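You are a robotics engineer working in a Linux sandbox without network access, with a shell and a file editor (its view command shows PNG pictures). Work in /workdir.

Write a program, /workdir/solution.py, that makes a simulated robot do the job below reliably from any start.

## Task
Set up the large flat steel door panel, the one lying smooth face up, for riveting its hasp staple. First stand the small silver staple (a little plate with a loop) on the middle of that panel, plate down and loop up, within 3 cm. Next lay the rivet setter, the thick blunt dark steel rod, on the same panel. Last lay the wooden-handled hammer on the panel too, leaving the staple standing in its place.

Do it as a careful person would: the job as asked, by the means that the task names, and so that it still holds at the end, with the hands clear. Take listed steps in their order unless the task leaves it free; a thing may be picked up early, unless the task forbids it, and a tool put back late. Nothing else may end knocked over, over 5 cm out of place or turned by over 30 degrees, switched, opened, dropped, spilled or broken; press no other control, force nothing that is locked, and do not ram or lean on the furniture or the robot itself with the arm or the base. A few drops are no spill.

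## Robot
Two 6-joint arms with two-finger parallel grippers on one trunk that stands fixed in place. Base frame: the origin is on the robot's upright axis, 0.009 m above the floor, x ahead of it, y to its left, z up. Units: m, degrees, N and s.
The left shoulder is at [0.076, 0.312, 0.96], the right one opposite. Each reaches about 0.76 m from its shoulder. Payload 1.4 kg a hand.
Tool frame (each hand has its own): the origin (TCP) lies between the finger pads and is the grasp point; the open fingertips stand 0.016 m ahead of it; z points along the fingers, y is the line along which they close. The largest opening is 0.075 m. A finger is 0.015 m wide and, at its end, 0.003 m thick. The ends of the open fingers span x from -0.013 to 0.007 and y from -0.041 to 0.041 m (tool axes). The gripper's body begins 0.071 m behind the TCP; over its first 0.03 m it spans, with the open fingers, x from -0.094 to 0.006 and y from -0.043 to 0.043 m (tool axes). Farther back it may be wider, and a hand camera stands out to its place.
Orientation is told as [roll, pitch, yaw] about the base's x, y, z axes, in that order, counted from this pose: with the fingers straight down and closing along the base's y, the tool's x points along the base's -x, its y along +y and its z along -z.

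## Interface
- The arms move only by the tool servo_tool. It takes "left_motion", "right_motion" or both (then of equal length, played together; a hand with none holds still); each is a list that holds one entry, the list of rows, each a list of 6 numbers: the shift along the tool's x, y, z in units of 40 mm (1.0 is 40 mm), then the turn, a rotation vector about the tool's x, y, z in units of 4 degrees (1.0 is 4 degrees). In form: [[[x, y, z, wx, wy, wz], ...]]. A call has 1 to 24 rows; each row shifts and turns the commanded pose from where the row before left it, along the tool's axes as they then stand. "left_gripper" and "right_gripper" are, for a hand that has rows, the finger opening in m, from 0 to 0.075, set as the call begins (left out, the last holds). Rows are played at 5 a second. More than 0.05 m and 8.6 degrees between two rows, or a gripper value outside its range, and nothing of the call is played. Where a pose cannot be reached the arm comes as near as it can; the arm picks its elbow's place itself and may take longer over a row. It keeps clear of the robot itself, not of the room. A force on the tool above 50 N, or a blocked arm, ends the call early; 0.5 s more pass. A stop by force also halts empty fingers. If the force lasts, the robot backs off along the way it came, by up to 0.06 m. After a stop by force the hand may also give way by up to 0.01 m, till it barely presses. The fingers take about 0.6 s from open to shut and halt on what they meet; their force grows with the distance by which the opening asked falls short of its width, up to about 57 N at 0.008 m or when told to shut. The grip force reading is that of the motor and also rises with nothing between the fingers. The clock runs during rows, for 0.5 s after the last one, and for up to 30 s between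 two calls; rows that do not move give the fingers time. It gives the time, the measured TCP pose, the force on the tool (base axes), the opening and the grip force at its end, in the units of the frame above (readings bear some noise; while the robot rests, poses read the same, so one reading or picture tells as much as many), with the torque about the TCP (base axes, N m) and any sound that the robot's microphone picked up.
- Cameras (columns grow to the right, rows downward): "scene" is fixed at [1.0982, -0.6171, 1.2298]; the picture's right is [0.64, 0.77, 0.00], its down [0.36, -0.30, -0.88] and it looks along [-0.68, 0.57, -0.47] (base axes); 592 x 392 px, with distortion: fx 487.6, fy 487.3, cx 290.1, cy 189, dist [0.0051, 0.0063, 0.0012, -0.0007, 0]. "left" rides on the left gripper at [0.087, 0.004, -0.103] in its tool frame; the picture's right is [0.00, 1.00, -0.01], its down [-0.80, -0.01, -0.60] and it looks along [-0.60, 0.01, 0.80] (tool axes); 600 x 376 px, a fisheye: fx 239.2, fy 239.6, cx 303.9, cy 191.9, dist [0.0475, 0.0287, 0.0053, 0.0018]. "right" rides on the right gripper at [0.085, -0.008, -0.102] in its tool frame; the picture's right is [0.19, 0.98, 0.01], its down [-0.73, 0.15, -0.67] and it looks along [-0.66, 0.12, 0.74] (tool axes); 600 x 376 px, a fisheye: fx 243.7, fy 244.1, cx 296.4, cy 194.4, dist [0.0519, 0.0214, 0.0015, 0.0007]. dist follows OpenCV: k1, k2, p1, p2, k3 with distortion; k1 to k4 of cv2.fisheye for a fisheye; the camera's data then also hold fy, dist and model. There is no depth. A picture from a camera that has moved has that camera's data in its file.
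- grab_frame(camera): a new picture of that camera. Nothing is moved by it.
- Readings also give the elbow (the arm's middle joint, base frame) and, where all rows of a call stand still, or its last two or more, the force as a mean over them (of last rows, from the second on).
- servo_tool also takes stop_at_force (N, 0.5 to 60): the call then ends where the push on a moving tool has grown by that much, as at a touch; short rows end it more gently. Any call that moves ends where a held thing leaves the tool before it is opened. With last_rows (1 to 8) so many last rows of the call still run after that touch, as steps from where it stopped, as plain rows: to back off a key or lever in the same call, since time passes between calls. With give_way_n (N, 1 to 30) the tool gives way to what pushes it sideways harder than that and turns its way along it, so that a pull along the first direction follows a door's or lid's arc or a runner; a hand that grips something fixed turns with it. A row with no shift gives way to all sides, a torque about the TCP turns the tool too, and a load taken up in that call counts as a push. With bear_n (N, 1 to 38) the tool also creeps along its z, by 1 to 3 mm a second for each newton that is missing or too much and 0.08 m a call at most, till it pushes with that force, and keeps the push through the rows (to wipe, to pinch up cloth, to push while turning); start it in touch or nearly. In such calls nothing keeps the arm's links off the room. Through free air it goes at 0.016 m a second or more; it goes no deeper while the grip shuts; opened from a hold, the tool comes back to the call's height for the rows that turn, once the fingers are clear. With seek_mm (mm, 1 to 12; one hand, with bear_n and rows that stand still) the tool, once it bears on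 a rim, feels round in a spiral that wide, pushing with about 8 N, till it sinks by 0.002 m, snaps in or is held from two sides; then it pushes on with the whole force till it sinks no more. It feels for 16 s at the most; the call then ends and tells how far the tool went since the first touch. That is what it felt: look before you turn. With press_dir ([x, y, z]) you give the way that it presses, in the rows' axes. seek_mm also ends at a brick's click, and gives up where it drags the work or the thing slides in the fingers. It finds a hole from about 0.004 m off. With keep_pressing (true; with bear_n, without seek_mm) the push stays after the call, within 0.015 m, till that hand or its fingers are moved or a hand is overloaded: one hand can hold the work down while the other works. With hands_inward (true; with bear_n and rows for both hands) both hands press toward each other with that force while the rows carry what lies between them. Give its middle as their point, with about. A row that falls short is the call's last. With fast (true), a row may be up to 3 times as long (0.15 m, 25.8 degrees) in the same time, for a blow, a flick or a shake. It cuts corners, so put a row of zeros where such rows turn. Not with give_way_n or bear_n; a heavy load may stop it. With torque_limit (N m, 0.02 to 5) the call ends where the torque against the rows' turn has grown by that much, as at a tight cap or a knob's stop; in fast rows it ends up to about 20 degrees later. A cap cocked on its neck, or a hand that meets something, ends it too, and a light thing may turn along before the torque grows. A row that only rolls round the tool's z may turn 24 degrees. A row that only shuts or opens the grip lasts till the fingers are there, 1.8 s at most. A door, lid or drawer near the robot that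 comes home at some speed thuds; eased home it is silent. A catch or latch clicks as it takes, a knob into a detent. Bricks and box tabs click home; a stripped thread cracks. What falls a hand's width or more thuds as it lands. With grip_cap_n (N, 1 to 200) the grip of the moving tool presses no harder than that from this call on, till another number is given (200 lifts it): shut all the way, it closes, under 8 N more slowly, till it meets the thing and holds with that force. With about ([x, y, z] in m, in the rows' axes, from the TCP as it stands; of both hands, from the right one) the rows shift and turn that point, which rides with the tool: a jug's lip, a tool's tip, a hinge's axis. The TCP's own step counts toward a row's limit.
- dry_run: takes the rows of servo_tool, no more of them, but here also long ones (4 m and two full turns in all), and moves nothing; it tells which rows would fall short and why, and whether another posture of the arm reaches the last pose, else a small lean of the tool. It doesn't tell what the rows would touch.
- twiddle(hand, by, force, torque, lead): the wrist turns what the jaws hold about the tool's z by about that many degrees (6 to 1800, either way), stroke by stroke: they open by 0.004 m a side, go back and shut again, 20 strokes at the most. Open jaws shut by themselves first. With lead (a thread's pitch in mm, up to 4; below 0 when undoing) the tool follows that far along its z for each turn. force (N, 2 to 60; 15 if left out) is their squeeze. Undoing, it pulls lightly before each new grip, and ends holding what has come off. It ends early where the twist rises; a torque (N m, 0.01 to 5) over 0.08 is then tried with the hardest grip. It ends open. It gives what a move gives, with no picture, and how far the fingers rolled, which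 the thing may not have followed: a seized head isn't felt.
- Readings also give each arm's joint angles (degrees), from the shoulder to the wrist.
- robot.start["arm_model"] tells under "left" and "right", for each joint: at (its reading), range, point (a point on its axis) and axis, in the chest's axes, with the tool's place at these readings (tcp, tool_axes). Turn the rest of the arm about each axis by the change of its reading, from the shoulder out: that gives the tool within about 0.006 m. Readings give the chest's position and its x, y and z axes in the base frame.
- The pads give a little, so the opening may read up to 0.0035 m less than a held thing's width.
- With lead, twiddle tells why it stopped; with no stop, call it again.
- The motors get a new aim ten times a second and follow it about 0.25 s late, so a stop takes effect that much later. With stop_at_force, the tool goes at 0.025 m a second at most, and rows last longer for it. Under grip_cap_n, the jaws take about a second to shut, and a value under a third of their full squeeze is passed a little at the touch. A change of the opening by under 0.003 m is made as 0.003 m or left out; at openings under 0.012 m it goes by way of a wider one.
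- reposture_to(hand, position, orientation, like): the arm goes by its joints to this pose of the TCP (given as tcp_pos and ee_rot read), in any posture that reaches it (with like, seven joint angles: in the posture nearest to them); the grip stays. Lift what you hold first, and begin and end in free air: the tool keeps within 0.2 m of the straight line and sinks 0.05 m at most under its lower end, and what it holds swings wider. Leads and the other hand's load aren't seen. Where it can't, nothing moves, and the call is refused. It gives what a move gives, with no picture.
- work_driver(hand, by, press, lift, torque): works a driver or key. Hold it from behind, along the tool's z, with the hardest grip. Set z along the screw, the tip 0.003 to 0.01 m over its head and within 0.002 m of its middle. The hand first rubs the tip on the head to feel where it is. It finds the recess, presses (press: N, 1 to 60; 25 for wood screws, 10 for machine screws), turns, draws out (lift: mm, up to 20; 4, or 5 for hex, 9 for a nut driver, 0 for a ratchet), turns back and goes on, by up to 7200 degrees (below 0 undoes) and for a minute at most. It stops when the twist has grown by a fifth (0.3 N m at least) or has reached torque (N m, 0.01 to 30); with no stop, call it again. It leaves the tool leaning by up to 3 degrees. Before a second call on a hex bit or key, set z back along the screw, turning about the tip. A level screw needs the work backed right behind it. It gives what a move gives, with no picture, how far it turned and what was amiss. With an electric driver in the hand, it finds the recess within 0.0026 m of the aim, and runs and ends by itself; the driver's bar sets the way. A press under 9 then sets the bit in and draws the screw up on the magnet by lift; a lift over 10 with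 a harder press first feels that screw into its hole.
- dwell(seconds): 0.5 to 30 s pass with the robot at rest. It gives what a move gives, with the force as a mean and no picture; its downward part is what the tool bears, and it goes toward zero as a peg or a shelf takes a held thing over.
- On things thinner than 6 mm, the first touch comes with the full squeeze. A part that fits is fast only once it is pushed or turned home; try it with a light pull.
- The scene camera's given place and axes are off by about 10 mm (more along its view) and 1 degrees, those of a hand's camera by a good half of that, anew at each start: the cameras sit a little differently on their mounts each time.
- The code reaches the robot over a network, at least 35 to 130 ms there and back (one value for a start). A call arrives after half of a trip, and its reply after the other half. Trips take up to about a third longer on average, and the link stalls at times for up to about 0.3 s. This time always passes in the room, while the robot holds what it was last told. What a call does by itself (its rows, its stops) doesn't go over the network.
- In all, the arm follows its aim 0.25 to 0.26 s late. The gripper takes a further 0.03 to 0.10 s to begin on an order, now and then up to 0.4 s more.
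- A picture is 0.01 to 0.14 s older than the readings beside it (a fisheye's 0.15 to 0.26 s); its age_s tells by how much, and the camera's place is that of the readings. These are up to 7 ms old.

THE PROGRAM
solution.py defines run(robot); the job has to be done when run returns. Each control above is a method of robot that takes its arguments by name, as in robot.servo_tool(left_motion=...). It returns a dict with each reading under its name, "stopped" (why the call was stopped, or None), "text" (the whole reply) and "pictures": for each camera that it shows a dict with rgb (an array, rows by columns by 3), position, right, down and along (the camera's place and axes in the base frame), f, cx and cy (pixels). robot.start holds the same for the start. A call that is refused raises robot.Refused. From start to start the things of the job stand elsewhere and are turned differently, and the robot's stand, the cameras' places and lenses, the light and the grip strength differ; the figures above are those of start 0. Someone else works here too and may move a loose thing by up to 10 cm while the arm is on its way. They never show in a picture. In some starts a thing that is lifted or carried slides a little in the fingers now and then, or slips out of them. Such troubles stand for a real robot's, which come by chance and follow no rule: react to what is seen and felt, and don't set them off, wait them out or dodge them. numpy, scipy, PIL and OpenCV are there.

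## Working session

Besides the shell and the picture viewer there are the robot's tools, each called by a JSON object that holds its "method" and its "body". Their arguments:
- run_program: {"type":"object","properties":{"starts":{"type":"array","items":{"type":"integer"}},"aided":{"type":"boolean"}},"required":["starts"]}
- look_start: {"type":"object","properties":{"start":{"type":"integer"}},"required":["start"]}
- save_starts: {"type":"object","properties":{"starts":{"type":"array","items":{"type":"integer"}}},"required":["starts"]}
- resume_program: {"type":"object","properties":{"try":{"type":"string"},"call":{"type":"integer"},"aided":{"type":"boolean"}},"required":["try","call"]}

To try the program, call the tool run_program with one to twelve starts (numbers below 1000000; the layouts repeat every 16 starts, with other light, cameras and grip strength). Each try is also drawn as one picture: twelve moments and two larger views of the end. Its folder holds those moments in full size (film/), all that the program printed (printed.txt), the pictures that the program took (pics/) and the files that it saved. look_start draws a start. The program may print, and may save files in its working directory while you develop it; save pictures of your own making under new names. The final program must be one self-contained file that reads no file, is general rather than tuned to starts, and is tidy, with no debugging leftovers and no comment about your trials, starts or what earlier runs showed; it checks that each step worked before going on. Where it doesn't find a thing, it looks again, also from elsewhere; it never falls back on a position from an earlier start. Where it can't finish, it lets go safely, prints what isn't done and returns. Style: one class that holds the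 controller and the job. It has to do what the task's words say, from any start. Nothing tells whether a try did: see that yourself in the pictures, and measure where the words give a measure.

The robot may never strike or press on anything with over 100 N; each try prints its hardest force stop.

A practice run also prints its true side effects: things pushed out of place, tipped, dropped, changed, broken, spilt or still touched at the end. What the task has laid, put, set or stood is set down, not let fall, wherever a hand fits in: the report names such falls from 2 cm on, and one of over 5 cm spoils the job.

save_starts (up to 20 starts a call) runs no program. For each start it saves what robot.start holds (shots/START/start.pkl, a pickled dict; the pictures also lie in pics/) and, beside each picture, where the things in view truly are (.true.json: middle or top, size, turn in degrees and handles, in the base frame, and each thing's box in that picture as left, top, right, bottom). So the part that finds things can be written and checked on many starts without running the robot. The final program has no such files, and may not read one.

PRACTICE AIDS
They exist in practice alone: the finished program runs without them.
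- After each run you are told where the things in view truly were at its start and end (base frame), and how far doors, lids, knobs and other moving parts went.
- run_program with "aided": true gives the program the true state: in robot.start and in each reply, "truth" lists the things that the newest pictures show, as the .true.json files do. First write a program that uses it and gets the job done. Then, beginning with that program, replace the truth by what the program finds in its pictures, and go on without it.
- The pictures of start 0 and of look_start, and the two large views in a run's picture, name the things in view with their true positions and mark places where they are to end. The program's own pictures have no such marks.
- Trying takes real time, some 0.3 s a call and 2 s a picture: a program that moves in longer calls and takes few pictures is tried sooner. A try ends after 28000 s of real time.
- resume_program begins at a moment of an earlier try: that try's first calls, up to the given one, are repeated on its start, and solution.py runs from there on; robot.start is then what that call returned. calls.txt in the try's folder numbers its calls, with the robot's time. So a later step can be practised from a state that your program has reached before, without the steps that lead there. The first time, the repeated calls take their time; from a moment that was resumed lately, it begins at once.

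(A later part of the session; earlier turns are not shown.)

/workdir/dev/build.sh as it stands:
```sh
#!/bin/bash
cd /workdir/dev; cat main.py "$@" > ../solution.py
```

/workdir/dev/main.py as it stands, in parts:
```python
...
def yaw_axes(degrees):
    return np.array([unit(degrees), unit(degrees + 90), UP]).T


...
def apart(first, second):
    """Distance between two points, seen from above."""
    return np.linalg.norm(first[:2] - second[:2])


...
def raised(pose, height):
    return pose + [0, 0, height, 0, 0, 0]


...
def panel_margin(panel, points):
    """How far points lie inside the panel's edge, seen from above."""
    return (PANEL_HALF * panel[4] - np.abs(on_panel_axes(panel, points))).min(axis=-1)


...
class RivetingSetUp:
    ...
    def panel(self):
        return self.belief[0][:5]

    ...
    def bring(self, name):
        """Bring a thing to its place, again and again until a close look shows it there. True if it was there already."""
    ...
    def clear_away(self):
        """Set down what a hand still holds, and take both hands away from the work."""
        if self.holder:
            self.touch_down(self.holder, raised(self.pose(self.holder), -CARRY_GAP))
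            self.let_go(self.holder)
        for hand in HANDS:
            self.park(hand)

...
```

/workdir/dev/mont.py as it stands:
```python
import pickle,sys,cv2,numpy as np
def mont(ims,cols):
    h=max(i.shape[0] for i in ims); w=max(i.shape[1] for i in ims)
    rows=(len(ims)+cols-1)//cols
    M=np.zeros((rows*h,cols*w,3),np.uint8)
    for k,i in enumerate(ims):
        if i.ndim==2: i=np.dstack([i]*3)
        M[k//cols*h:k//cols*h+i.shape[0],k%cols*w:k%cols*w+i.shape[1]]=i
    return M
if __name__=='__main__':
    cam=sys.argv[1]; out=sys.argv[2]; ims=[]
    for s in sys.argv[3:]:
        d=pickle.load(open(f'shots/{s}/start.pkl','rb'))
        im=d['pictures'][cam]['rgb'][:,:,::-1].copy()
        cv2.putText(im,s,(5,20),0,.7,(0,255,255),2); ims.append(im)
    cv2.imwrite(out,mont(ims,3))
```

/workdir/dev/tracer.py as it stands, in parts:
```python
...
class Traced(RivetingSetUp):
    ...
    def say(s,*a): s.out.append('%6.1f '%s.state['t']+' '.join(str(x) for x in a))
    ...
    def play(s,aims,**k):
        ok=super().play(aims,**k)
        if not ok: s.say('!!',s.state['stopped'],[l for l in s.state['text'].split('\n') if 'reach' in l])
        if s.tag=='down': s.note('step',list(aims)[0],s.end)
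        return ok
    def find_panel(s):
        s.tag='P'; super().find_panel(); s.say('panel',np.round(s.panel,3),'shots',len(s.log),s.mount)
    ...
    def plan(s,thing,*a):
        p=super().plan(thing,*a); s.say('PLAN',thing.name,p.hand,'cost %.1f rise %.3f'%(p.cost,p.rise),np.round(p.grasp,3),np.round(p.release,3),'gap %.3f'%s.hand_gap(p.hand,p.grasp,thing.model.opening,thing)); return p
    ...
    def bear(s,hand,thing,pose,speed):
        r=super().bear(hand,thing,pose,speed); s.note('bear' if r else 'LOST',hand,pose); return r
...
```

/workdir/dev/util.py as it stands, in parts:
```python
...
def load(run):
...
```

{"method": "run_program", "body": {"starts": [200,19,213], "aided": true}}

```text
start 200: the program ran to its end; ended at 307 s after 215 calls; force stops 0; side effects: none; picture: runs/017_start200/film.png
truly, at the start (base frame, m): hasp staple middle [0.443, 0.355, 0.863], turned 149.0 degrees; steel cabinet door panel middle [0.486, -0.08, 0.869], turned -98.0 degrees; rivet snap middle [0.597, 0.267, 0.867], turned -97.0 degrees; ball-pein hammer middle [0.391, -0.533, 0.865], turned 12.0 degrees; small tin middle [0.515, 0.785, 0.884], turned -97.0 degrees; black hinge middle [0.465, -0.732, 0.859], turned -153.0 degrees; hinge leaf middle [0.466, -0.734, 0.856], turned to 0.0 degrees (shut 0.0, open -180.0); black hinge middle [0.477, -0.731, 0.853], turned -156.0 degrees; black hinge middle [0.537, -0.712, 0.855], turned -153.0 degrees; hinge leaf middle [0.538, -0.714, 0.853], turned to 0.0 degrees (shut 0.0, open -180.0); hinge leaf middle [0.447, -0.746, 0.859], turned to 0.0 degrees (shut 0.0, open -180.0); hinge leaf middle [0.517, -0.725, 0.858], turned to 0.0 degrees (shut 0.0, open -180.0); hinge leaf middle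 [0.48, -0.738, 0.864], turned to -86.8 degrees (shut 0.0, open -180.0); black hinge middle [0.449, -0.748, 0.856], turned -145.0 degrees; black hinge middle [0.52, -0.726, 0.856], turned -119.0 degrees; sheet offcut middle [0.571, -0.702, 0.857], turned -105.0 degrees
truly, at the end (base frame, m): hasp staple middle [0.477, 0.069, 0.898], turned 133.0 degrees; steel cabinet door panel middle [0.486, -0.08, 0.869], turned -98.0 degrees; rivet snap middle [0.597, 0.267, 0.867], turned -97.0 degrees; ball-pein hammer middle [0.391, -0.533, 0.865], turned 12.0 degrees; old punched disc middle [0.625, 0.332, 0.852], turned -81.0 degrees; punched disc middle [0.585, 0.236, 0.852], turned 5.0 degrees; black hinge middle [0.465, -0.732, 0.859], turned -153.0 degrees; old punched disc middle [0.631, 0.313, 0.852], turned -90.0 degrees; hinge leaf middle [0.428, -0.754, 0.859], turned to 0.0 degrees (shut 0.0, open -180.0); hinge leaf middle [0.466, -0.734, 0.856], turned to 0.0 degrees (shut 0.0, open -180.0); hinge leaf middle [0.447, -0.746, 0.859], turned to 0.0 degrees (shut 0.0, open -180.0); black hinge middle [0.429, -0.755, 0.856], turned -147.0 degrees; old punched disc middle [0.645, 0.351, 0.852], turned -28.0 degrees; hinge leaf middle [0.413, -0.763, 0.856], turned to -58.3 degrees (shut 0.0, open -180.0); black hinge middle [0.405, -0.768, 0.861], turned -58.0 degrees; black hinge middle [0.449, -0.748, 0.856], turned -145.0 degrees
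truly, parts that move: hinge leaf turns from 0 (shut) to -180 (open) degrees: 0 at the start, 0 to 0 on the way, 0 at the end; hinge leaf turns from 0 (shut) to -180 (open) degrees: 0 at the start, 0 to 0 on the way, 0 at the end; hinge leaf turns from 0 (shut) to -180 (open) degrees: 0 at the start, 0 to 0 on the way, 0 at the end; hinge leaf turns from 0 (shut) to -180 (open) degrees: 0 at the start, 0 to 0 on the way, 0 at the end; hinge leaf turns from 0 (shut) to -180 (open) degrees: -86.8 at the start, -86.8 to -86.8 on the way, -86.8 at the end; hinge leaf turns from 0 (shut) to -180 (open) degrees: -20.5 at the start, -20.5 to -20.5 on the way, -20.5 at the end; hinge leaf turns from 0 (shut) to -180 (open) degrees: 0 at the start, 0 to 0 on the way, 0 at the end; hinge leaf turns from 0 (shut) to -180 (open) degrees: 0 at the start, 0 to 0 on the way, 0 at the end

start 19: the program ran to its end; ended at 275 s after 224 calls; force stops 0; side effects: none; picture: runs/017_start19/film.png
truly, at the start (base frame, m): hasp staple middle [0.32, 0.468, 0.766], turned -63.0 degrees; steel cabinet door panel middle [0.485, 0.043, 0.771], turned -86.0 degrees; rivet snap middle [0.503, 0.378, 0.77], turned -86.0 degrees; ball-pein hammer middle [0.425, -0.334, 0.767], turned -8.0 degrees; punched disc middle [0.546, 0.337, 0.756], turned -90.0 degrees; old punched disc middle [0.589, 0.354, 0.756], turned 174.0 degrees; punched disc middle [0.603, 0.341, 0.756], turned -92.0 degrees; punched disc middle [0.666, 0.288, 0.756], turned -4.0 degrees; punched disc middle [0.647, 0.395, 0.756], turned -36.0 degrees
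truly, at the end (base frame, m): hasp staple middle [0.444, 0.191, 0.797], turned -106.0 degrees; steel cabinet door panel middle [0.485, 0.043, 0.771], turned -86.0 degrees; rivet snap middle [0.503, 0.378, 0.77], turned -86.0 degrees; ball-pein hammer middle [0.425, -0.334, 0.767], turned -8.0 degrees; old punched disc middle [0.49, 0.361, 0.756], turned 33.0 degrees; punched disc middle [0.515, 0.418, 0.756], turned -77.0 degrees; punched disc middle [0.514, 0.359, 0.756], turned -64.0 degrees; old punched disc middle [0.507, 0.331, 0.756], turned -47.0 degrees; old punched disc middle [0.531, 0.461, 0.756], turned -17.0 degrees; old punched disc middle [0.535, 0.42, 0.756], turned -49.0 degrees; old punched disc middle [0.523, 0.345, 0.756], turned -84.0 degrees; punched disc middle [0.537, 0.433, 0.756], turned -44.0 degrees; punched disc middle [0.536, 0.444, 0.756], turned -56.0 degrees; old punched disc middle [0.539, 0.454, 0.756], turned -45.0 degrees; punched disc middle [0.537, 0.475, 0.756], turned -48.0 degrees; black hinge middle [0.503, -0.568, 0.764], turned -47.0 degrees
truly, parts that move: left drawer slides from 0 (shut) to 320 (open) mm: 0 at the start, 0 to 0 on the way, 0 at the end; hinge leaf turns from 0 (shut) to -180 (open) degrees: 0 at the start, 0 to 0 on the way, 0 at the end; hinge leaf turns from 0 (shut) to -180 (open) degrees: 0 at the start, 0 to 0 on the way, 0 at the end; hinge leaf turns from 0 (shut) to -180 (open) degrees: -87.1 at the start, -87.1 to -87.1 on the way, -87.1 at the end; hinge leaf turns from 0 (shut) to -180 (open) degrees: -58.2 at the start, -58.2 to -58.2 on the way, -58.2 at the end; hinge leaf turns from 0 (shut) to -180 (open) degrees: 0 at the start, 0 to 0 on the way, 0 at the end; hinge leaf turns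 from 0 (shut) to -180 (open) degrees: 0 at the start, 0 to 0 on the way, 0 at the end; hinge leaf turns from 0 (shut) to -180 (open) degrees: -17.1 at the start, -17.1 to -17.1 on the way, -17.1 at the end

start 213: the program ran to its end; ended at 308 s after 221 calls; force stops 0; side effects: none; picture: runs/017_start213/film.png
truly, at the start (base frame, m): hasp staple middle [0.514, 0.408, 0.809], turned 96.0 degrees; steel cabinet door panel middle [0.532, -0.075, 0.814], turned -102.0 degrees; rivet snap middle [0.604, 0.307, 0.813], turned -91.0 degrees; ball-pein hammer middle [0.477, -0.496, 0.81], turned 17.0 degrees
truly, at the end (base frame, m): hasp staple middle [0.534, 0.075, 0.842], turned 65.0 degrees; steel cabinet door panel middle [0.532, -0.075, 0.814], turned -102.0 degrees; rivet snap middle [0.604, 0.307, 0.813], turned -91.0 degrees; ball-pein hammer middle [0.477, -0.496, 0.81], turned 17.0 degrees; punched disc middle [0.597, 0.368, 0.798], turned 25.0 degrees; old punched disc middle [0.6, 0.261, 0.798], turned -96.0 degrees; old punched disc middle [0.641, 0.393, 0.798], turned -22.0 degrees; black hinge middle [0.529, -0.697, 0.807], turned -51.0 degrees; punched disc middle [0.644, 0.374, 0.798], turned -60.0 degrees; punched disc middle [0.649, 0.407, 0.798], turned -52.0 degrees; old punched disc middle [0.641, 0.349, 0.798], turned -54.0 degrees; hinge leaf middle [0.55, -0.681, 0.806], turned to 0.0 degrees (shut 0.0, open -180.0); hinge leaf middle [0.537, -0.691, 0.802], turned to -58.8 degrees (shut 0.0, open -180.0); punched disc middle [0.644, 0.363, 0.798], turned -48.0 degrees; old punched disc middle [0.65, 0.425, 0.798], turned -52.0 degrees; old punched disc middle [0.649, 0.384, 0.798], turned -49.0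 degrees
truly, parts that move: hinge leaf turns from 0 (shut) to -180 (open) degrees: 0 at the start, 0 to 0 on the way, 0 at the end; hinge leaf turns from 0 (shut) to -180 (open) degrees: 0 at the start, 0 to 0 on the way, 0 at the end; hinge leaf turns from 0 (shut) to -180 (open) degrees: -58.8 at the start, -58.8 to -58.8 on the way, -58.8 at the end; hinge leaf turns from 0 (shut) to -180 (open) degrees: 0 at the start, 0 to 0 on the way, 0 at the end; hinge leaf turns from 0 (shut) to -180 (open) degrees: -86.9 at the start, -86.9 to -86.9 on the way, -86.9 at the end; hinge leaf turns from 0 (shut) to -180 (open) degrees: 0 at the start, 0 to 0 on the way, 0 at the end; hinge leaf turns from 0 (shut) to -180 (open) degrees: -86.9 at the start, -86.9 to -86.9 on the way, -86.9 at the end
```

```bash
cd /workdir && for s in 200 19 213; do echo == $s; grep "NOT TAKEN\|LOST\|!!\|ASTRAY" runs/017_start$s/trace.txt | cut -c1-150;  grep "IN PLACE" runs/017_start$s/trace.txt | grep -o "L 0.*mid [0-9.]*" | sed 's/IN PLACE//' | paste -sd' '; grep " TAKEN" runs/017_start$s/trace.txt | grep -o "w [0-9.]*" | paste -sd' '; done
```

```text
== 200
L 0.88  mid 0.005 L 0.85  mid 0.002 L 0.75  mid 0.007 L 0.91  mid 0.009 L 0.74  mid 0.002 L 0.95  mid 0.003 L 0.82  mid 0.008
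w 0.0014 w 0.0014 w 0.0014 w 0.0018 w 0.0014 w 0.0018 w 0.0018
== 19
L 0.93  mid 0.009 L 0.91  mid 0.009 L 0.93  mid 0.009 L 0.90  mid 0.009 L 0.94  mid 0.008 L 0.91  mid 0.011 L 0.95  mid 0.008
w 0.0014 w 0.0014 w 0.0014 w 0.0014 w 0.0014 w 0.0014 w 0.0014
== 213
L 0.86  mid 0.009 L 0.77  mid 0.004 L 0.87  mid 0.011 L 0.60  mid 0.003 L 0.86  mid 0.006 L 0.54  mid 0.006 L 0.87  mid 0.006
w 0.0015 w 0.0015 w 0.0015 w 0.0015 w 0.0015 w 0.0015 w 0.0012
```

```bash
cd /workdir/dev; cat > exp3.py <<'EOF'
class Dropper(Traced):
    def __init__(s,robot):
        super().__init__(robot); s.rng=np.random.default_rng(int(abs(robot.start['pictures']['left']['f'])*1000)+SEED); s.drops={'setter':1,'hammer':1}
    def carry(s,thing,plan):
        if s.drops.get(thing.name,0)>0:
            s.drops[thing.name]-=1
            hand=plan.hand; lifted=raised(plan.grasp,plan.rise); over=raised(plan.release,thing.origin[2]+plan.rise-s.panel[2])
            m=s.rng.uniform(*{'setter':(-.026,.0),'hammer':(-.06,.01)}[thing.name])
            s.load[hand]=thing.model.weight*s.panel[4]**3
            ways=np.linspace(lifted,over,200); w=next((w for w in ways if panel_margin(s.panel,w[:3]+yaw_axes(w[5]-lifted[5])@(thing.origin-plan.grasp[:3]))>m),ways[-1])
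            for way in np.linspace(lifted,w,int(apart(w,lifted)/.035)+2):
                if not s.bear(hand,thing,way,.08): return False
            s.say('DROP',thing.name,'margin %.3f'%m)
            s.load[hand]=0; s.play({hand:s.aim[hand]},rest=3,grip=.05); s.state['stopped']='dropped'
            return False
        return super().carry(thing,plan)
Traced0=Traced; Traced=Dropper; SEED=0
def _run(s):
    s.find_panel()
    for n in ('setter','hammer'):
        try: s.bring(n)
        except RuntimeError as e: print(e); s.say('FAILED',e)
    s.clear_away()
Dropper.run=_run
EOF
./build.sh tracer.py exp3.py
```

```text
(no output)
```

{"method": "run_program", "body": {"starts": [0,1,8,10,12,6], "aided": true}}

```text
start 0: the program ran to its end; ended at 182 s after 132 calls; force stops 0; side effects: none; picture: runs/018_start0/film.png
truly, at the start (base frame, m): hasp staple middle [0.474, 0.322, 0.723], turned -60.0 degrees; steel cabinet door panel middle [0.539, 0.013, 0.728], turned -90.0 degrees; rivet snap middle [0.577, 0.331, 0.727], turned -90.0 degrees; ball-pein hammer middle [0.475, -0.412, 0.724], turned 4.0 degrees; small tin middle [0.455, 0.765, 0.741], turned -90.0 degrees
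truly, at the end (base frame, m): hasp staple middle [0.474, 0.322, 0.723], turned -60.0 degrees; steel cabinet door panel middle [0.539, 0.013, 0.728], turned -90.0 degrees; rivet snap middle [0.58, 0.175, 0.757], turned -76.0 degrees; ball-pein hammer middle [0.531, -0.052, 0.754], turned -45.0 degrees; old punched disc middle [0.542, 0.364, 0.714], turned -11.0 degrees; black hinge middle [0.516, -0.57, 0.721], turned -50.0 degrees; old punched disc middle [0.541, 0.327, 0.714], turned -110.0 degrees; hinge leaf middle [0.522, -0.565, 0.717], turned to -58.5 degrees (shut 0.0, open -180.0); hinge leaf middle [0.534, -0.555, 0.719], turned to 0.0 degrees (shut 0.0, open -180.0); black hinge middle [0.536, -0.556, 0.717], turned -139.0 degrees; old punched disc middle [0.549, 0.319, 0.714], turned -57.0 degrees; hinge leaf middle [0.55, -0.546, 0.719], turned to 0.0 degrees (shut 0.0, open -180.0); black hinge middle [0.552, -0.547, 0.717], turned -137.0 degrees; black hinge middle [0.564, -0.533, 0.719], turned -148.0 degrees; hinge leaf middle [0.561, -0.554, 0.723], turned to 0.0 degrees (shut 0.0, open -180.0); hinge leaf middle [0.565, -0.535, 0.717], turned to 0.0 degrees (shut 0.0, open -180.0)
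truly, parts that move: left drawer slides from 0 (shut) to 306 (open) mm: 0 at the start, 0 to 0 on the way, 0 at the end; hinge leaf turns from 0 (shut) to -180 (open) degrees: 0 at the start, 0 to 0 on the way, 0 at the end; hinge leaf turns from 0 (shut) to -180 (open) degrees: 0 at the start, 0 to 0 on the way, 0 at the end; hinge leaf turns from 0 (shut) to -180 (open) degrees: 0 at the start, 0 to 0 on the way, 0 at the end; hinge leaf turns from 0 (shut) to -180 (open) degrees: -87 at the start, -87 to -87 on the way, -87 at the end; hinge leaf turns from 0 (shut) to -180 (open) degrees: 0 at the start, 0 to 0 on the way, 0 at the end; hinge leaf turns from 0 (shut) to -180 (open) degrees: -58.5 at the start, -58.5 to -58.5 on the way, -58.5 at the end; hinge leaf turns from 0 (shut) to -180 (open) degrees: 0 at the start, 0 to 0 on the way, 0 at the end

start 1: the program ran to its end; ended at 172 s after 117 calls; force stops 0; side effects: none; picture: runs/018_start1/film.png
truly, at the start (base frame, m): hasp staple middle [0.395, 0.29, 0.758], turned -41.0 degrees; steel cabinet door panel middle [0.539, 0.014, 0.763], turned -86.0 degrees; rivet snap middle [0.555, 0.342, 0.762], turned -86.0 degrees; ball-pein hammer middle [0.513, -0.389, 0.76], turned 75.0 degrees; punched disc middle [0.545, 0.376, 0.748], turned -74.0 degrees; old punched disc middle [0.595, 0.317, 0.748], turned -128.0 degrees; punched disc middle [0.56, 0.388, 0.748], turned -91.0 degrees; punched disc middle [0.57, 0.377, 0.748], turned -34.0 degrees; old punched disc middle [0.601, 0.365, 0.748], turned -48.0 degrees; punched disc middle [0.588, 0.395, 0.748], turned -44.0 degrees; punched disc middle [0.602, 0.376, 0.748], turned -76.0 degrees; punched disc middle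 [0.596, 0.386, 0.748], turned -70.0 degrees; punched disc middle [0.638, 0.301, 0.748], turned -30.0 degrees; punched disc middle [0.587, 0.405, 0.748], turned -55.0 degrees; old punched disc middle [0.612, 0.366, 0.748], turned -22.0 degrees; old punched disc middle [0.638, 0.31, 0.748], turned 46.0 degrees
truly, at the end (base frame, m): hasp staple middle [0.395, 0.29, 0.758], turned -41.0 degrees; steel cabinet door panel middle [0.539, 0.013, 0.763], turned -86.0 degrees; rivet snap middle [0.564, 0.183, 0.792], turned -83.0 degrees; ball-pein hammer middle [0.5, -0.074, 0.79], turned 64.0 degrees; punched disc middle [0.545, 0.376, 0.748], turned -74.0 degrees; old punched disc middle [0.538, 0.345, 0.748], turned -36.0 degrees; punched disc middle [0.56, 0.388, 0.748], turned -91.0 degrees; punched disc middle [0.57, 0.377, 0.748], turned -34.0 degrees; old punched disc middle [0.553, 0.304, 0.748], turned 13.0 degrees; old punched disc middle [0.583, 0.422, 0.748], turned -17.0 degrees; punched disc middle [0.587, 0.405, 0.748], turned -55.0 degrees; punched disc middle [0.588, 0.395, 0.748], turned -44.0 degrees; punched disc middle [0.589, 0.435, 0.748], turned -48.0 degrees; old punched disc middle [0.591, 0.415, 0.748], turned -45.0 degrees; punched disc middle [0.596, 0.386, 0.748], turned -70.0 degrees; black hinge middle [0.558, -0.583, 0.756], turned -47.0 degrees
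truly, parts that move: hinge leaf turns from 0 (shut) to -180 (open) degrees: 0 at the start, 0 to 0 on the way, 0 at the end; hinge leaf turns from 0 (shut) to -180 (open) degrees: -87.3 at the start, -87.3 to -87.3 on the way, -87.3 at the end; hinge leaf turns from 0 (shut) to -180 (open) degrees: -16.2 at the start, -16.2 to -16.2 on the way, -16.2 at the end; hinge leaf turns from 0 (shut) to -180 (open) degrees: 0 at the start, 0 to 0 on the way, 0 at the end; hinge leaf turns from 0 (shut) to -180 (open) degrees: 0 at the start, 0 to 0 on the way, 0 at the end; hinge leaf turns from 0 (shut) to -180 (open) degrees: 0 at the start, 0 to 0 on the way, 0 at the end; hinge leaf turns from 0 (shut) to -180 (open) degrees: 0 at the start, 0 to 0 on the way, 0 at the end; hinge leaf turns from 0 (shut) to -180 (open) degrees: 0 at the start, 0 to 0 on the way, 0 at the end

start 8: the program ran to its end; ended at 192 s after 132 calls; force stops 0; side effects: none; picture: runs/018_start8/film.png
truly, at the start (base frame, m): hasp staple middle [0.443, 0.355, 0.863], turned 149.0 degrees; steel cabinet door panel middle [0.486, -0.08, 0.869], turned -98.0 degrees; rivet snap middle [0.597, 0.267, 0.867], turned -97.0 degrees; ball-pein hammer middle [0.391, -0.533, 0.865], turned 12.0 degrees; small tin middle [0.515, 0.785, 0.884], turned -97.0 degrees; black hinge middle [0.465, -0.732, 0.859], turned -153.0 degrees; hinge leaf middle [0.466, -0.734, 0.856], turned to 0.0 degrees (shut 0.0, open -180.0); black hinge middle [0.477, -0.731, 0.853], turned -156.0 degrees; black hinge middle [0.537, -0.712, 0.855], turned -153.0 degrees; hinge leaf middle [0.538, -0.714, 0.853], turned to 0.0 degrees (shut 0.0, open -180.0); hinge leaf middle [0.447, -0.746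, 0.859], turned to 0.0 degrees (shut 0.0, open -180.0); hinge leaf middle [0.517, -0.725, 0.858], turned to 0.0 degrees (shut 0.0, open -180.0); hinge leaf middle [0.48, -0.738, 0.864], turned to -86.8 degrees (shut 0.0, open -180.0); black hinge middle [0.449, -0.748, 0.856], turned -145.0 degrees; black hinge middle [0.52, -0.726, 0.856], turned -119.0 degrees; hinge leaf middle [0.428, -0.754, 0.859], turned to 0.0 degrees (shut 0.0, open -180.0)
truly, at the end (base frame, m): hasp staple middle [0.443, 0.355, 0.863], turned 149.0 degrees; steel cabinet door panel middle [0.486, -0.08, 0.869], turned -98.0 degrees; rivet snap middle [0.523, 0.102, 0.902], turned 110.0 degrees; ball-pein hammer middle [0.453, -0.149, 0.9], turned -53.0 degrees; black hinge middle [0.465, -0.732, 0.859], turned -153.0 degrees; hinge leaf middle [0.428, -0.754, 0.859], turned to 0.0 degrees (shut 0.0, open -180.0); hinge leaf middle [0.447, -0.746, 0.859], turned to 0.0 degrees (shut 0.0, open -180.0); black hinge middle [0.429, -0.755, 0.856], turned -147.0 degrees; hinge leaf middle [0.413, -0.763, 0.856], turned to -58.3 degrees (shut 0.0, open -180.0); black hinge middle [0.405, -0.768, 0.861], turned -58.0 degrees; black hinge middle [0.449, -0.748, 0.856], turned -145.0 degrees; black hinge middle [0.477, -0.731, 0.853], turned -156.0 degrees; hinge leaf middle [0.48, -0.738, 0.864], turned to -86.8 degrees (shut 0.0, open -180.0); black hinge middle [0.461, -0.758, 0.86], turned -53.0 degrees; hinge leaf middle [0.459, -0.76, 0.862], turned to 0.0 degrees (shut 0.0, open -180.0); hinge leaf middle [0.517, -0.725, 0.858], turned to 0.0 degrees (shut 0.0, open -180.0)
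truly, parts that move: hinge leaf turns from 0 (shut) to -180 (open) degrees: 0 at the start, 0 to 0 on the way, 0 at the end; hinge leaf turns from 0 (shut) to -180 (open) degrees: 0 at the start, 0 to 0 on the way, 0 at the end; hinge leaf turns from 0 (shut) to -180 (open) degrees: 0 at the start, 0 to 0 on the way, 0 at the end; hinge leaf turns from 0 (shut) to -180 (open) degrees: 0 at the start, 0 to 0 on the way, 0 at the end; hinge leaf turns from 0 (shut) to -180 (open) degrees: -86.8 at the start, -86.8 to -86.8 on the way, -86.8 at the end; hinge leaf turns from 0 (shut) to -180 (open) degrees: 0 at the start, 0 to 0 on the way, 0 at the end; hinge leaf turns from 0 (shut) to -180 (open) degrees: -20.5 at the start, -20.5 to -20.5 on the way, -20.5 at the end; hinge leaf turns from 0 (shut) to -180 (open) degrees: -58.3 at the start, -58.3 to -58.3 on the way, -58.3 at the end

start 10: the program ran to its end; ended at 291 s after 191 calls; force stops 0; side effects: none; picture: runs/018_start10/film.png
truly, at the start (base frame, m): hasp staple middle [0.434, 0.3, 0.844], turned -72.0 degrees; steel cabinet door panel middle [0.551, 0.007, 0.85], turned 4.0 degrees; rivet snap middle [0.541, 0.351, 0.849], turned -86.0 degrees; ball-pein hammer middle [0.455, -0.435, 0.846], turned 6.0 degrees; left drawer middle [0.532, 0.423, 0.633], slid to 0.0 (shut 0.0, open 0.349); steel backing bar middle [0.598, 0.623, 0.847], turned -86.0 degrees; black hinge middle [0.593, -0.635, 0.841], turned -148.0 degrees; black hinge middle [0.602, -0.633, 0.834], turned -148.0 degrees; hinge leaf middle [0.595, -0.638, 0.837], turned to -14.5 degrees (shut 0.0, open -180.0); hinge leaf middle [0.578, -0.652, 0.845], turned to 0.0 degrees (shut 0.0, open -180.0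); hinge leaf middle [0.559, -0.662, 0.842], turned to 0.0 degrees (shut 0.0, open -180.0); black hinge middle [0.58, -0.653, 0.843], turned -134.0 degrees; hinge leaf middle [0.606, -0.639, 0.845], turned to -86.8 degrees (shut 0.0, open -180.0); black hinge middle [0.562, -0.663, 0.84], turned -135.0 degrees; black hinge middle [0.658, -0.602, 0.837], turned -143.0 degrees; hinge leaf middle [0.641, -0.618, 0.84], turned to 0.0 degrees (shut 0.0, open -180.0)
truly, at the end (base frame, m): hasp staple middle [0.434, 0.3, 0.844], turned -72.0 degrees; steel cabinet door panel middle [0.569, 0.02, 0.85], turned 6.0 degrees; rivet snap middle [0.511, 0.104, 0.883], turned -66.0 degrees; ball-pein hammer middle [0.483, -0.082, 0.88], turned 5.0 degrees; old punched disc middle [0.538, 0.372, 0.834], turned -40.0 degrees; punched disc middle [0.532, 0.319, 0.834], turned -29.0 degrees; old punched disc middle [0.565, 0.379, 0.834], turned 49.0 degrees; old punched disc middle [0.572, 0.441, 0.834], turned -17.0 degrees; old punched disc middle [0.547, 0.296, 0.834], turned -31.0 degrees; old punched disc middle [0.573, 0.381, 0.834], turned -6.0 degrees; old punched disc middle [0.576, 0.396, 0.834], turned -50.0 degrees; punched disc middle [0.578, 0.422, 0.834], turned -56.0 degrees; punched disc middle [0.578, 0.411, 0.834], turned -44.0 degrees; old punched disc middle [0.581, 0.433, 0.834], turned -45.0 degrees; punched disc middle [0.581, 0.384, 0.834], turned -112.0 degrees; punched disc middle [0.587, 0.401, 0.834], turned -71.0 degrees
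truly, parts that move: left drawer slides from 0 (shut) to 349 (open) mm: 0 at the start, 0 to 0 on the way, 0 at the end; hinge leaf turns from 0 (shut) to -180 (open) degrees: -14.5 at the start, -14.5 to -14.5 on the way, -14.5 at the end; hinge leaf turns from 0 (shut) to -180 (open) degrees: 0 at the start, 0 to 0 on the way, 0 at the end; hinge leaf turns from 0 (shut) to -180 (open) degrees: 0 at the start, 0 to 0 on the way, 0 at the end; hinge leaf turns from 0 (shut) to -180 (open) degrees: -86.8 at the start, -86.8 to -86.8 on the way, -86.8 at the end; hinge leaf turns from 0 (shut) to -180 (open) degrees: 0 at the start, 0 to 0 on the way, 0 at the end; hinge leaf turns from 0 (shut) to -180 (open) degrees: -58.8 at the start, -58.8 to -58.8 on the way, -58.8 at the end; hinge leaf turns from 0 (shut) to -180 (open) degrees: 0 at the start, 0 to 0 on the way, 0 at the end

start 12: the program ran to its end; ended at 200 s after 145 calls; force stops 0; side effects: none; picture: runs/018_start12/film.png
truly, at the start (base frame, m): hasp staple middle [0.416, 0.433, 0.768], turned 17.0 degrees; steel cabinet door panel middle [0.51, 0.038, 0.773], turned -87.0 degrees; rivet snap middle [0.532, 0.37, 0.772], turned -87.0 degrees; ball-pein hammer middle [0.449, -0.343, 0.769], turned 24.0 degrees
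truly, at the end (base frame, m): hasp staple middle [0.416, 0.433, 0.768], turned 17.0 degrees; steel cabinet door panel middle [0.51, 0.038, 0.773], turned -87.0 degrees; rivet snap middle [0.505, 0.201, 0.803], turned 119.0 degrees; ball-pein hammer middle [0.497, -0.05, 0.8], turned -44.0 degrees; old punched disc middle [0.5, 0.409, 0.758], turned 11.0 degrees; old punched disc middle [0.532, 0.4, 0.758], turned -105.0 degrees; punched disc middle [0.534, 0.342, 0.758], turned -45.0 degrees; punched disc middle [0.546, 0.425, 0.758], turned 5.0 degrees; black hinge middle [0.518, -0.568, 0.766], turned -48.0 degrees; hinge leaf middle [0.524, -0.562, 0.762], turned to -58.8 degrees (shut 0.0, open -180.0); hinge leaf middle [0.536, -0.551, 0.766], turned to 0.0 degrees (shut 0.0, open -180.0); old punched disc middle [0.561, 0.451, 0.758], turned -18.0 degrees; old punched disc middle [0.564, 0.41, 0.758], turned -50.0 degrees; black hinge middle [0.538, -0.552, 0.764], turned -136.0 degrees; punched disc middle [0.566, 0.434, 0.758], turned -56.0 degrees; punched disc middle [0.566, 0.423, 0.758], turned -45.0 degrees
truly, parts that move: left drawer slides from 0 (shut) to 317 (open) mm: 0 at the start, 0 to 0 on the way, 0 at the end; hinge leaf turns from 0 (shut) to -180 (open) degrees: 0 at the start, 0 to 0 on the way, 0 at the end; hinge leaf turns from 0 (shut) to -180 (open) degrees: 0 at the start, 0 to 0 on the way, 0 at the end; hinge leaf turns from 0 (shut) to -180 (open) degrees: -58.8 at the start, -58.8 to -58.8 on the way, -58.8 at the end; hinge leaf turns from 0 (shut) to -180 (open) degrees: -14.3 at the start, -14.3 to -14.3 on the way, -14.3 at the end; hinge leaf turns from 0 (shut) to -180 (open) degrees: 0 at the start, 0 to 0 on the way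, 0 at the end; hinge leaf turns from 0 (shut) to -180 (open) degrees: -86.8 at the start, -86.8 to -86.8 on the way, -86.8 at the end; hinge leaf turns from 0 (shut) to -180 (open) degrees: 0 at the start, 0 to 0 on the way, 0 at the end

start 6: the program ran to its end; ended at 361 s after 229 calls; force stops 0; side effects: none; picture: runs/018_start6/film.png
truly, at the start (base frame, m): hasp staple middle [0.492, 0.263, 0.837], turned 174.0 degrees; steel cabinet door panel middle [0.652, -0.042, 0.843], turned -85.0 degrees; rivet snap middle [0.665, 0.319, 0.841], turned -85.0 degrees; ball-pein hammer middle [0.598, -0.436, 0.839], turned 11.0 degrees; tape measure middle [0.526, 0.275, 0.638], turned -85.0 degrees; left drawer middle [0.6, 0.385, 0.627], slid to 0.0551 (shut 0.0, open 0.345); pliers middle [0.521, 0.514, 0.613], turned -77.0 degrees; steel backing bar middle [0.717, 0.589, 0.841], turned -85.0 degrees
truly, at the end (base frame, m): hasp staple middle [0.492, 0.263, 0.837], turned 174.0 degrees; steel cabinet door panel middle [0.652, -0.042, 0.843], turned -85.0 degrees; rivet snap middle [0.66, 0.267, 0.841], turned -82.0 degrees; ball-pein hammer middle [0.627, -0.158, 0.872], turned 48.0 degrees
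truly, parts that move: left drawer slides from 0 (shut) to 345 (open) mm: 55.1 at the start, 55.1 to 55.1 on the way, 55.1 at the end; hinge leaf turns from 0 (shut) to -180 (open) degrees: 0 at the start, 0 to 0 on the way, 0 at the end; hinge leaf turns from 0 (shut) to -180 (open) degrees: -57.9 at the start, -57.9 to -57.9 on the way, -57.9 at the end; hinge leaf turns from 0 (shut) to -180 (open) degrees: 0 at the start, 0 to 0 on the way, 0 at the end; hinge leaf turns from 0 (shut) to -180 (open) degrees: 0 at the start, 0 to 0 on the way, 0 at the end; hinge leaf turns from 0 (shut) to -180 (open) degrees: -86 at the start, -86 to -86 on the way, -86 at the end; hinge leaf turns from 0 (shut) to -180 (open) degrees: -53.9 at the start, -53.9 to -53.9 on the way, -53.9 at the end; hinge leaf turns from 0 (shut) to -180 (open) degrees: 0 at the start, 0 to 0 on the way, 0 at the end
the setter was not found
```

```bash
cd /workdir; for s in 0 1 8 10 12 6; do echo == $s; grep "DROP\|NOT TAKEN\|LOST\|!!\|LOCATED\|FAILED\|PLAN" runs/018_start$s/trace.txt | sed 's/rise.*gap/gap/; s/\[[^]]*\] yaw/yaw/; s/lag.* w / w /; s/mid [0-9.]*//; s/  */ /g' | cut -c1-80 | paste -sd'|'; done; awk '$1>60' runs/018_start6/trace.txt | grep "look\|seen" | head -8 | cut -c1-170
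```

```text
== 0
 28.8 LOCATED setter yaw 170 tilt 0 L 0.67 margin -0.090| 28.8 PLAN setter left cost 1.2 gap 0.042| 48.5 DROP setter margin -0.017| 55.1 LOCATED setter yaw 16 tilt 0 L 0.49 margin -0.058| 55.1 PLAN setter left cost 2.1 gap 0.009| 84.9 LOCATED setter yaw 15 tilt 0 L 0.60 IN PLACE margin 0.063| 96.6 LOCATED hammer yaw 4 tilt 0 L 0.55 margin -0.219| 96.6 PLAN hammer right cost 3.9 gap 0.014| 119.0 DROP hammer margin -0.034| 136.7 LOCATED hammer yaw 340 tilt 0 L 0.64 margin -0.186| 136.7 PLAN hammer right cost 3.5 gap 0.014| 177.2 LOCATED hammer yaw 313 tilt 0 L 0.60 IN PLACE margin 0.047
== 1
 25.6 LOCATED setter yaw 172 tilt 0 L 0.67 margin -0.095| 25.6 PLAN setter left cost 1.0 gap 0.044| 40.3 DROP setter margin -0.007| 48.6 LOCATED setter yaw 0 tilt 0 L 0.57 margin -0.097| 48.6 PLAN setter left cost 1.1 gap 0.052| 82.6 LOCATED setter yaw 8 tilt 0 L 0.71 IN PLACE margin 0.070| 94.8 LOCATED hammer yaw 74 tilt 0 L 0.60 margin -0.279| 94.8 PLAN hammer right cost 4.0 gap 0.012| 111.5 DROP hammer margin -0.025| 120.8 LOCATED hammer yaw 70 tilt 0 L 0.56 margin -0.257| 120.8 PLAN hammer right cost 3.8 gap 0.012| 167.0 LOCATED hammer yaw 64 tilt 0 L 0.49 IN PLACE margin 0.045
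== 8
 27.8 LOCATED setter yaw 165 tilt 0 L 0.64 margin -0.093| 27.8 PLAN setter left cost 1.7 gap 0.045| 46.8 DROP setter margin -0.012| 55.0 LOCATED setter yaw 17 tilt 0 L 0.55 margin -0.114| 55.0 PLAN setter left cost 1.5 gap 0.050| 85.4 LOCATED setter yaw 17 tilt 0 L 0.54 IN PLACE margin 0.072| 96.5 LOCATED hammer yaw 14 tilt 0 L 0.54 margin -0.253| 96.5 PLAN hammer right cost 4.2 gap 0.017| 117.1 DROP hammer margin 0.002| 151.2 LOCATED hammer yaw 5 tilt 0 L 0.38 margin -0.098| 151.2 PLAN hammer right cost 4.8 gap 0.011| 188.4 LOCATED hammer yaw 305 tilt 0 L 0.59 IN PLACE margin 0.051
== 10
 34.2 LOCATED setter yaw 172 tilt 0 L 0.68 margin -0.185| 34.2 PLAN setter left cost 1.4 gap 0.107| 52.1 DROP setter margin -0.017| 63.0 LOCATED setter yaw 15 tilt 0 L 0.50 margin -0.041| 63.0 PLAN setter left cost 4.6 gap -0.000| 94.8 LOCATED setter yaw 17 tilt 0 L 0.59 IN PLACE margin 0.071| 106.2 LOCATED hammer yaw 8 tilt 0 L 0.53 margin -0.295| 106.2 PLAN hammer right cost 3.5 gap 0.014| 132.6 DROP hammer margin -0.004| 145.4 LOCATED hammer yaw 2 tilt 0 L 0.38 margin -0.060| 145.4 PLAN hammer right cost 10.0 gap -0.013| 150.3 NOT TAKEN off [ 1.1 -2.9 70.6 -0.2 1.1 0.5] w 0.052 load 0.0| 161.5 LOCATED hammer yaw 3 tilt 6 L 0.39 margin -0.060| 161.5 PLAN hammer right cost 9.4 gap -0.009| 175.2 NOT TAKEN off [-26.9 -1.7 27.5 0.3 -0.1 -0.1] w 0.0515 load 0.0| 180.8 LOCATED hammer yaw 2 tilt 0 L 0.37 margin -0.062| 180.8 PLAN hammer right cost 10.2 gap -0.012| 186.8 NOT TAKEN off [ 0.7 -1.6 71.1 -0.3 1.1 0.3] w 0.0515 load 0.0| 192.8 LOCATED hammer yaw 3 tilt 0 L 0.36 margin -0.061| 192.8 PLAN hammer right cost 10.6 gap -0.011| 207.2 NOT TAKEN off [-19.4 0.3 30.7 0.8 -1.6 -0.6] w 0.0515 load 0.0| 213.2 LOCATED hammer yaw 2 tilt 0 L 0.38 margin -0.065| 213.2 PLAN hammer right cost 10.7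 gap -0.012| 219.5 NOT TAKEN off [ 0.8 -0.9 79.1 0. 0.8 0.5] w 0.0515 load 0.0| 225.8 LOCATED hammer yaw 2 tilt 0 L 0.38 margin -0.064| 225.8 PLAN hammer right cost 11.3 gap -0.012| 240.3 NOT TAKEN off [-19.8 0.4 30.8 1.1 -1.7 -0.8] w 0.0515 load 0.0| 251.6 LOCATED hammer yaw 2 tilt 6 L 0.38 margin -0.072| 251.6 PLAN hammer right cost 8.9 gap -0.004| 286.1 LOCATED hammer yaw 6 tilt 0 L 0.43 IN PLACE margin 0.027
== 12
 41.6 LOCATED setter yaw 172 tilt 0 L 0.66 margin -0.094| 41.6 PLAN setter left cost 1.0 gap 0.043| 58.4 DROP setter margin -0.010| 66.7 LOCATED setter yaw 33 tilt 0 L 0.65 margin -0.099| 66.7 PLAN setter left cost 1.0 gap 0.042| 78.9 !! stopped in row 6 (left hand): the held thing left the tool; the command| 78.9 LOST off [ 4. 0.3 5. -0.4 -1. -0. ] w 0.0 load 2.1| 85.0 LOCATED setter yaw 38 tilt 0 L 0.64 margin -0.096| 85.0 PLAN setter left cost 1.1 gap 0.038| 119.6 LOCATED setter yaw 27 tilt 0 L 0.73 IN PLACE margin 0.067| 131.6 LOCATED hammer yaw 25 tilt 0 L 0.56 margin -0.185| 131.6 PLAN hammer right cost 3.7 gap 0.017| 152.3 DROP hammer margin -0.027| 159.8 LOCATED hammer yaw 4 tilt 0 L 0.52 margin -0.099| 159.8 PLAN hammer right cost 3.3 gap 0.017| 195.8 LOCATED hammer yaw 313 tilt 0 L 0.62 IN PLACE margin 0.035
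== 6
 38.1 LOCATED setter yaw 172 tilt 0 L 0.45 margin -0.105| 38.1 PLAN setter left cost 1.8 gap 0.053| 59.5 DROP setter margin -0.022| 151.0 LOCATED setter yaw 85 tilt 0 L 0.39 margin -0.387| 151.0 PLAN setter right cost 3.4 gap 0.077| 156.0 NOT TAKEN off [-0.6 0.3 51.2 0.2 -0. 0.1] w 0.0518 load 0.0| 280.8 FAILED the setter was not found| 290.8 LOCATED hammer yaw 12 tilt 0 L 0.46 margin -0.146| 290.8 PLAN hammer right cost 5.0 gap 0.012| 309.7 DROP hammer margin -0.036| 317.3 LOCATED hammer yaw 15 tilt 0 L 0.47 margin -0.104| 317.3 PLAN hammer right cost 4.9 gap 0.012| 356.6 LOCATED hammer yaw 50 tilt 0 L 0.44 IN PLACE margin 0.031
  66.9    look 13 left se_close0 gain 50  panel [  0.65   -0.048   0.864 -86.204   1.134]
  66.9     seen 13 setter [0.663 0.261 0.833] yaw 10 tilt 0 L 0.35 | setter [0.689 0.265 0.833] yaw 8 tilt 0 L 0.32
  69.1    look 14 left se_high0 gain 85  panel [  0.65   -0.048   0.864 -86.094   1.134]
  69.1     seen 14 setter [0.662 0.261 0.833] yaw 8 tilt 0 L 0.37 | setter [0.689 0.265 0.833] yaw 11 tilt 0 L 0.21
  71.2    look 15 left se_close0 gain 53  panel [  0.65   -0.046   0.864 -85.979   1.135]
  71.2     seen 15 setter [0.659 0.263 0.832] yaw 8 tilt 0 L 0.35 | setter [0.684 0.267 0.832] yaw 10 tilt 0 L 0.29
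  74.2    look 16 left se_close35 gain 37  panel [  0.65   -0.044   0.864 -85.88    1.135]
  74.2     seen 16 setter [0.651 0.265 0.832] yaw 12 tilt 0 L 0.35 | setter [0.563 0.237 0.832] yaw 15 tilt 0 L 0.26
```

```bash
cd /workdir && awk '$1>133 && $1<162' runs/018_start10/trace.txt | grep "seen" | cut -c1-170; awk '$1>118 && $1<152' runs/018_start8/trace.txt | grep "seen" | cut -c1-100 | head -3; python dev/show.py 018_start6 13 $(awk '$1>20 && $1<39' runs/018_start6/trace.txt | grep "look.*close" | head -1 | awk '{print $3}') 018_start10 $(awk '$1>133' runs/018_start10/trace.txt | grep look | head -1 | awk '{print $3}') 018_start8 $(awk '$1>118' runs/018_start8/trace.txt | grep look | head -1 | awk '{print $3}')
```

```text
 140.0     seen 19 hammer [ 0.539 -0.158  0.867] yaw 90 tilt 0 L 0.27 | hammer [ 0.609 -0.18   0.835] yaw 339 tilt 30 L 0.25
 142.6     seen 20 hammer [ 0.614 -0.179  0.835] yaw 2 tilt 0 L 0.32 | hammer [ 0.589 -0.175  0.835] yaw 5 tilt 0 L 0.25
 145.4     seen 21 hammer [ 0.614 -0.18   0.835] yaw 2 tilt 0 L 0.38 | hammer [ 0.585 -0.184  0.835] yaw 362 tilt 9 L 0.29
 156.4     seen 23 hammer [ 0.605 -0.181  0.835] yaw 350 tilt 19 L 0.32 | hammer [ 0.502 -0.183  0.835] yaw 182 tilt 0 L 0.27
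 159.0     seen 24 hammer [ 0.615 -0.179  0.835] yaw 4 tilt 0 L 0.31 | hammer [ 0.584 -0.183  0.835] yaw 3 tilt 0 L 0.28
 161.5     seen 25 hammer [ 0.614 -0.18   0.835] yaw 3 tilt 6 L 0.39 | hammer [ 0.492 -0.186  0.835] yaw 183 tilt 0 L 0.30
 124.7     seen 16 hammer [ 0.569 -0.399  0.853] yaw 9 tilt 0 L 0.33 | hammer [ 0.578 -0.376  0.853]
 127.4     seen 17 hammer [ 0.565 -0.399  0.853] yaw 12 tilt 0 L 0.31 | hammer [ 0.576 -0.376  0.853
 130.2     seen 18 hammer [ 0.571 -0.402  0.853] yaw 9 tilt 0 L 0.32 | hammer [ 0.563 -0.372  0.853]
```

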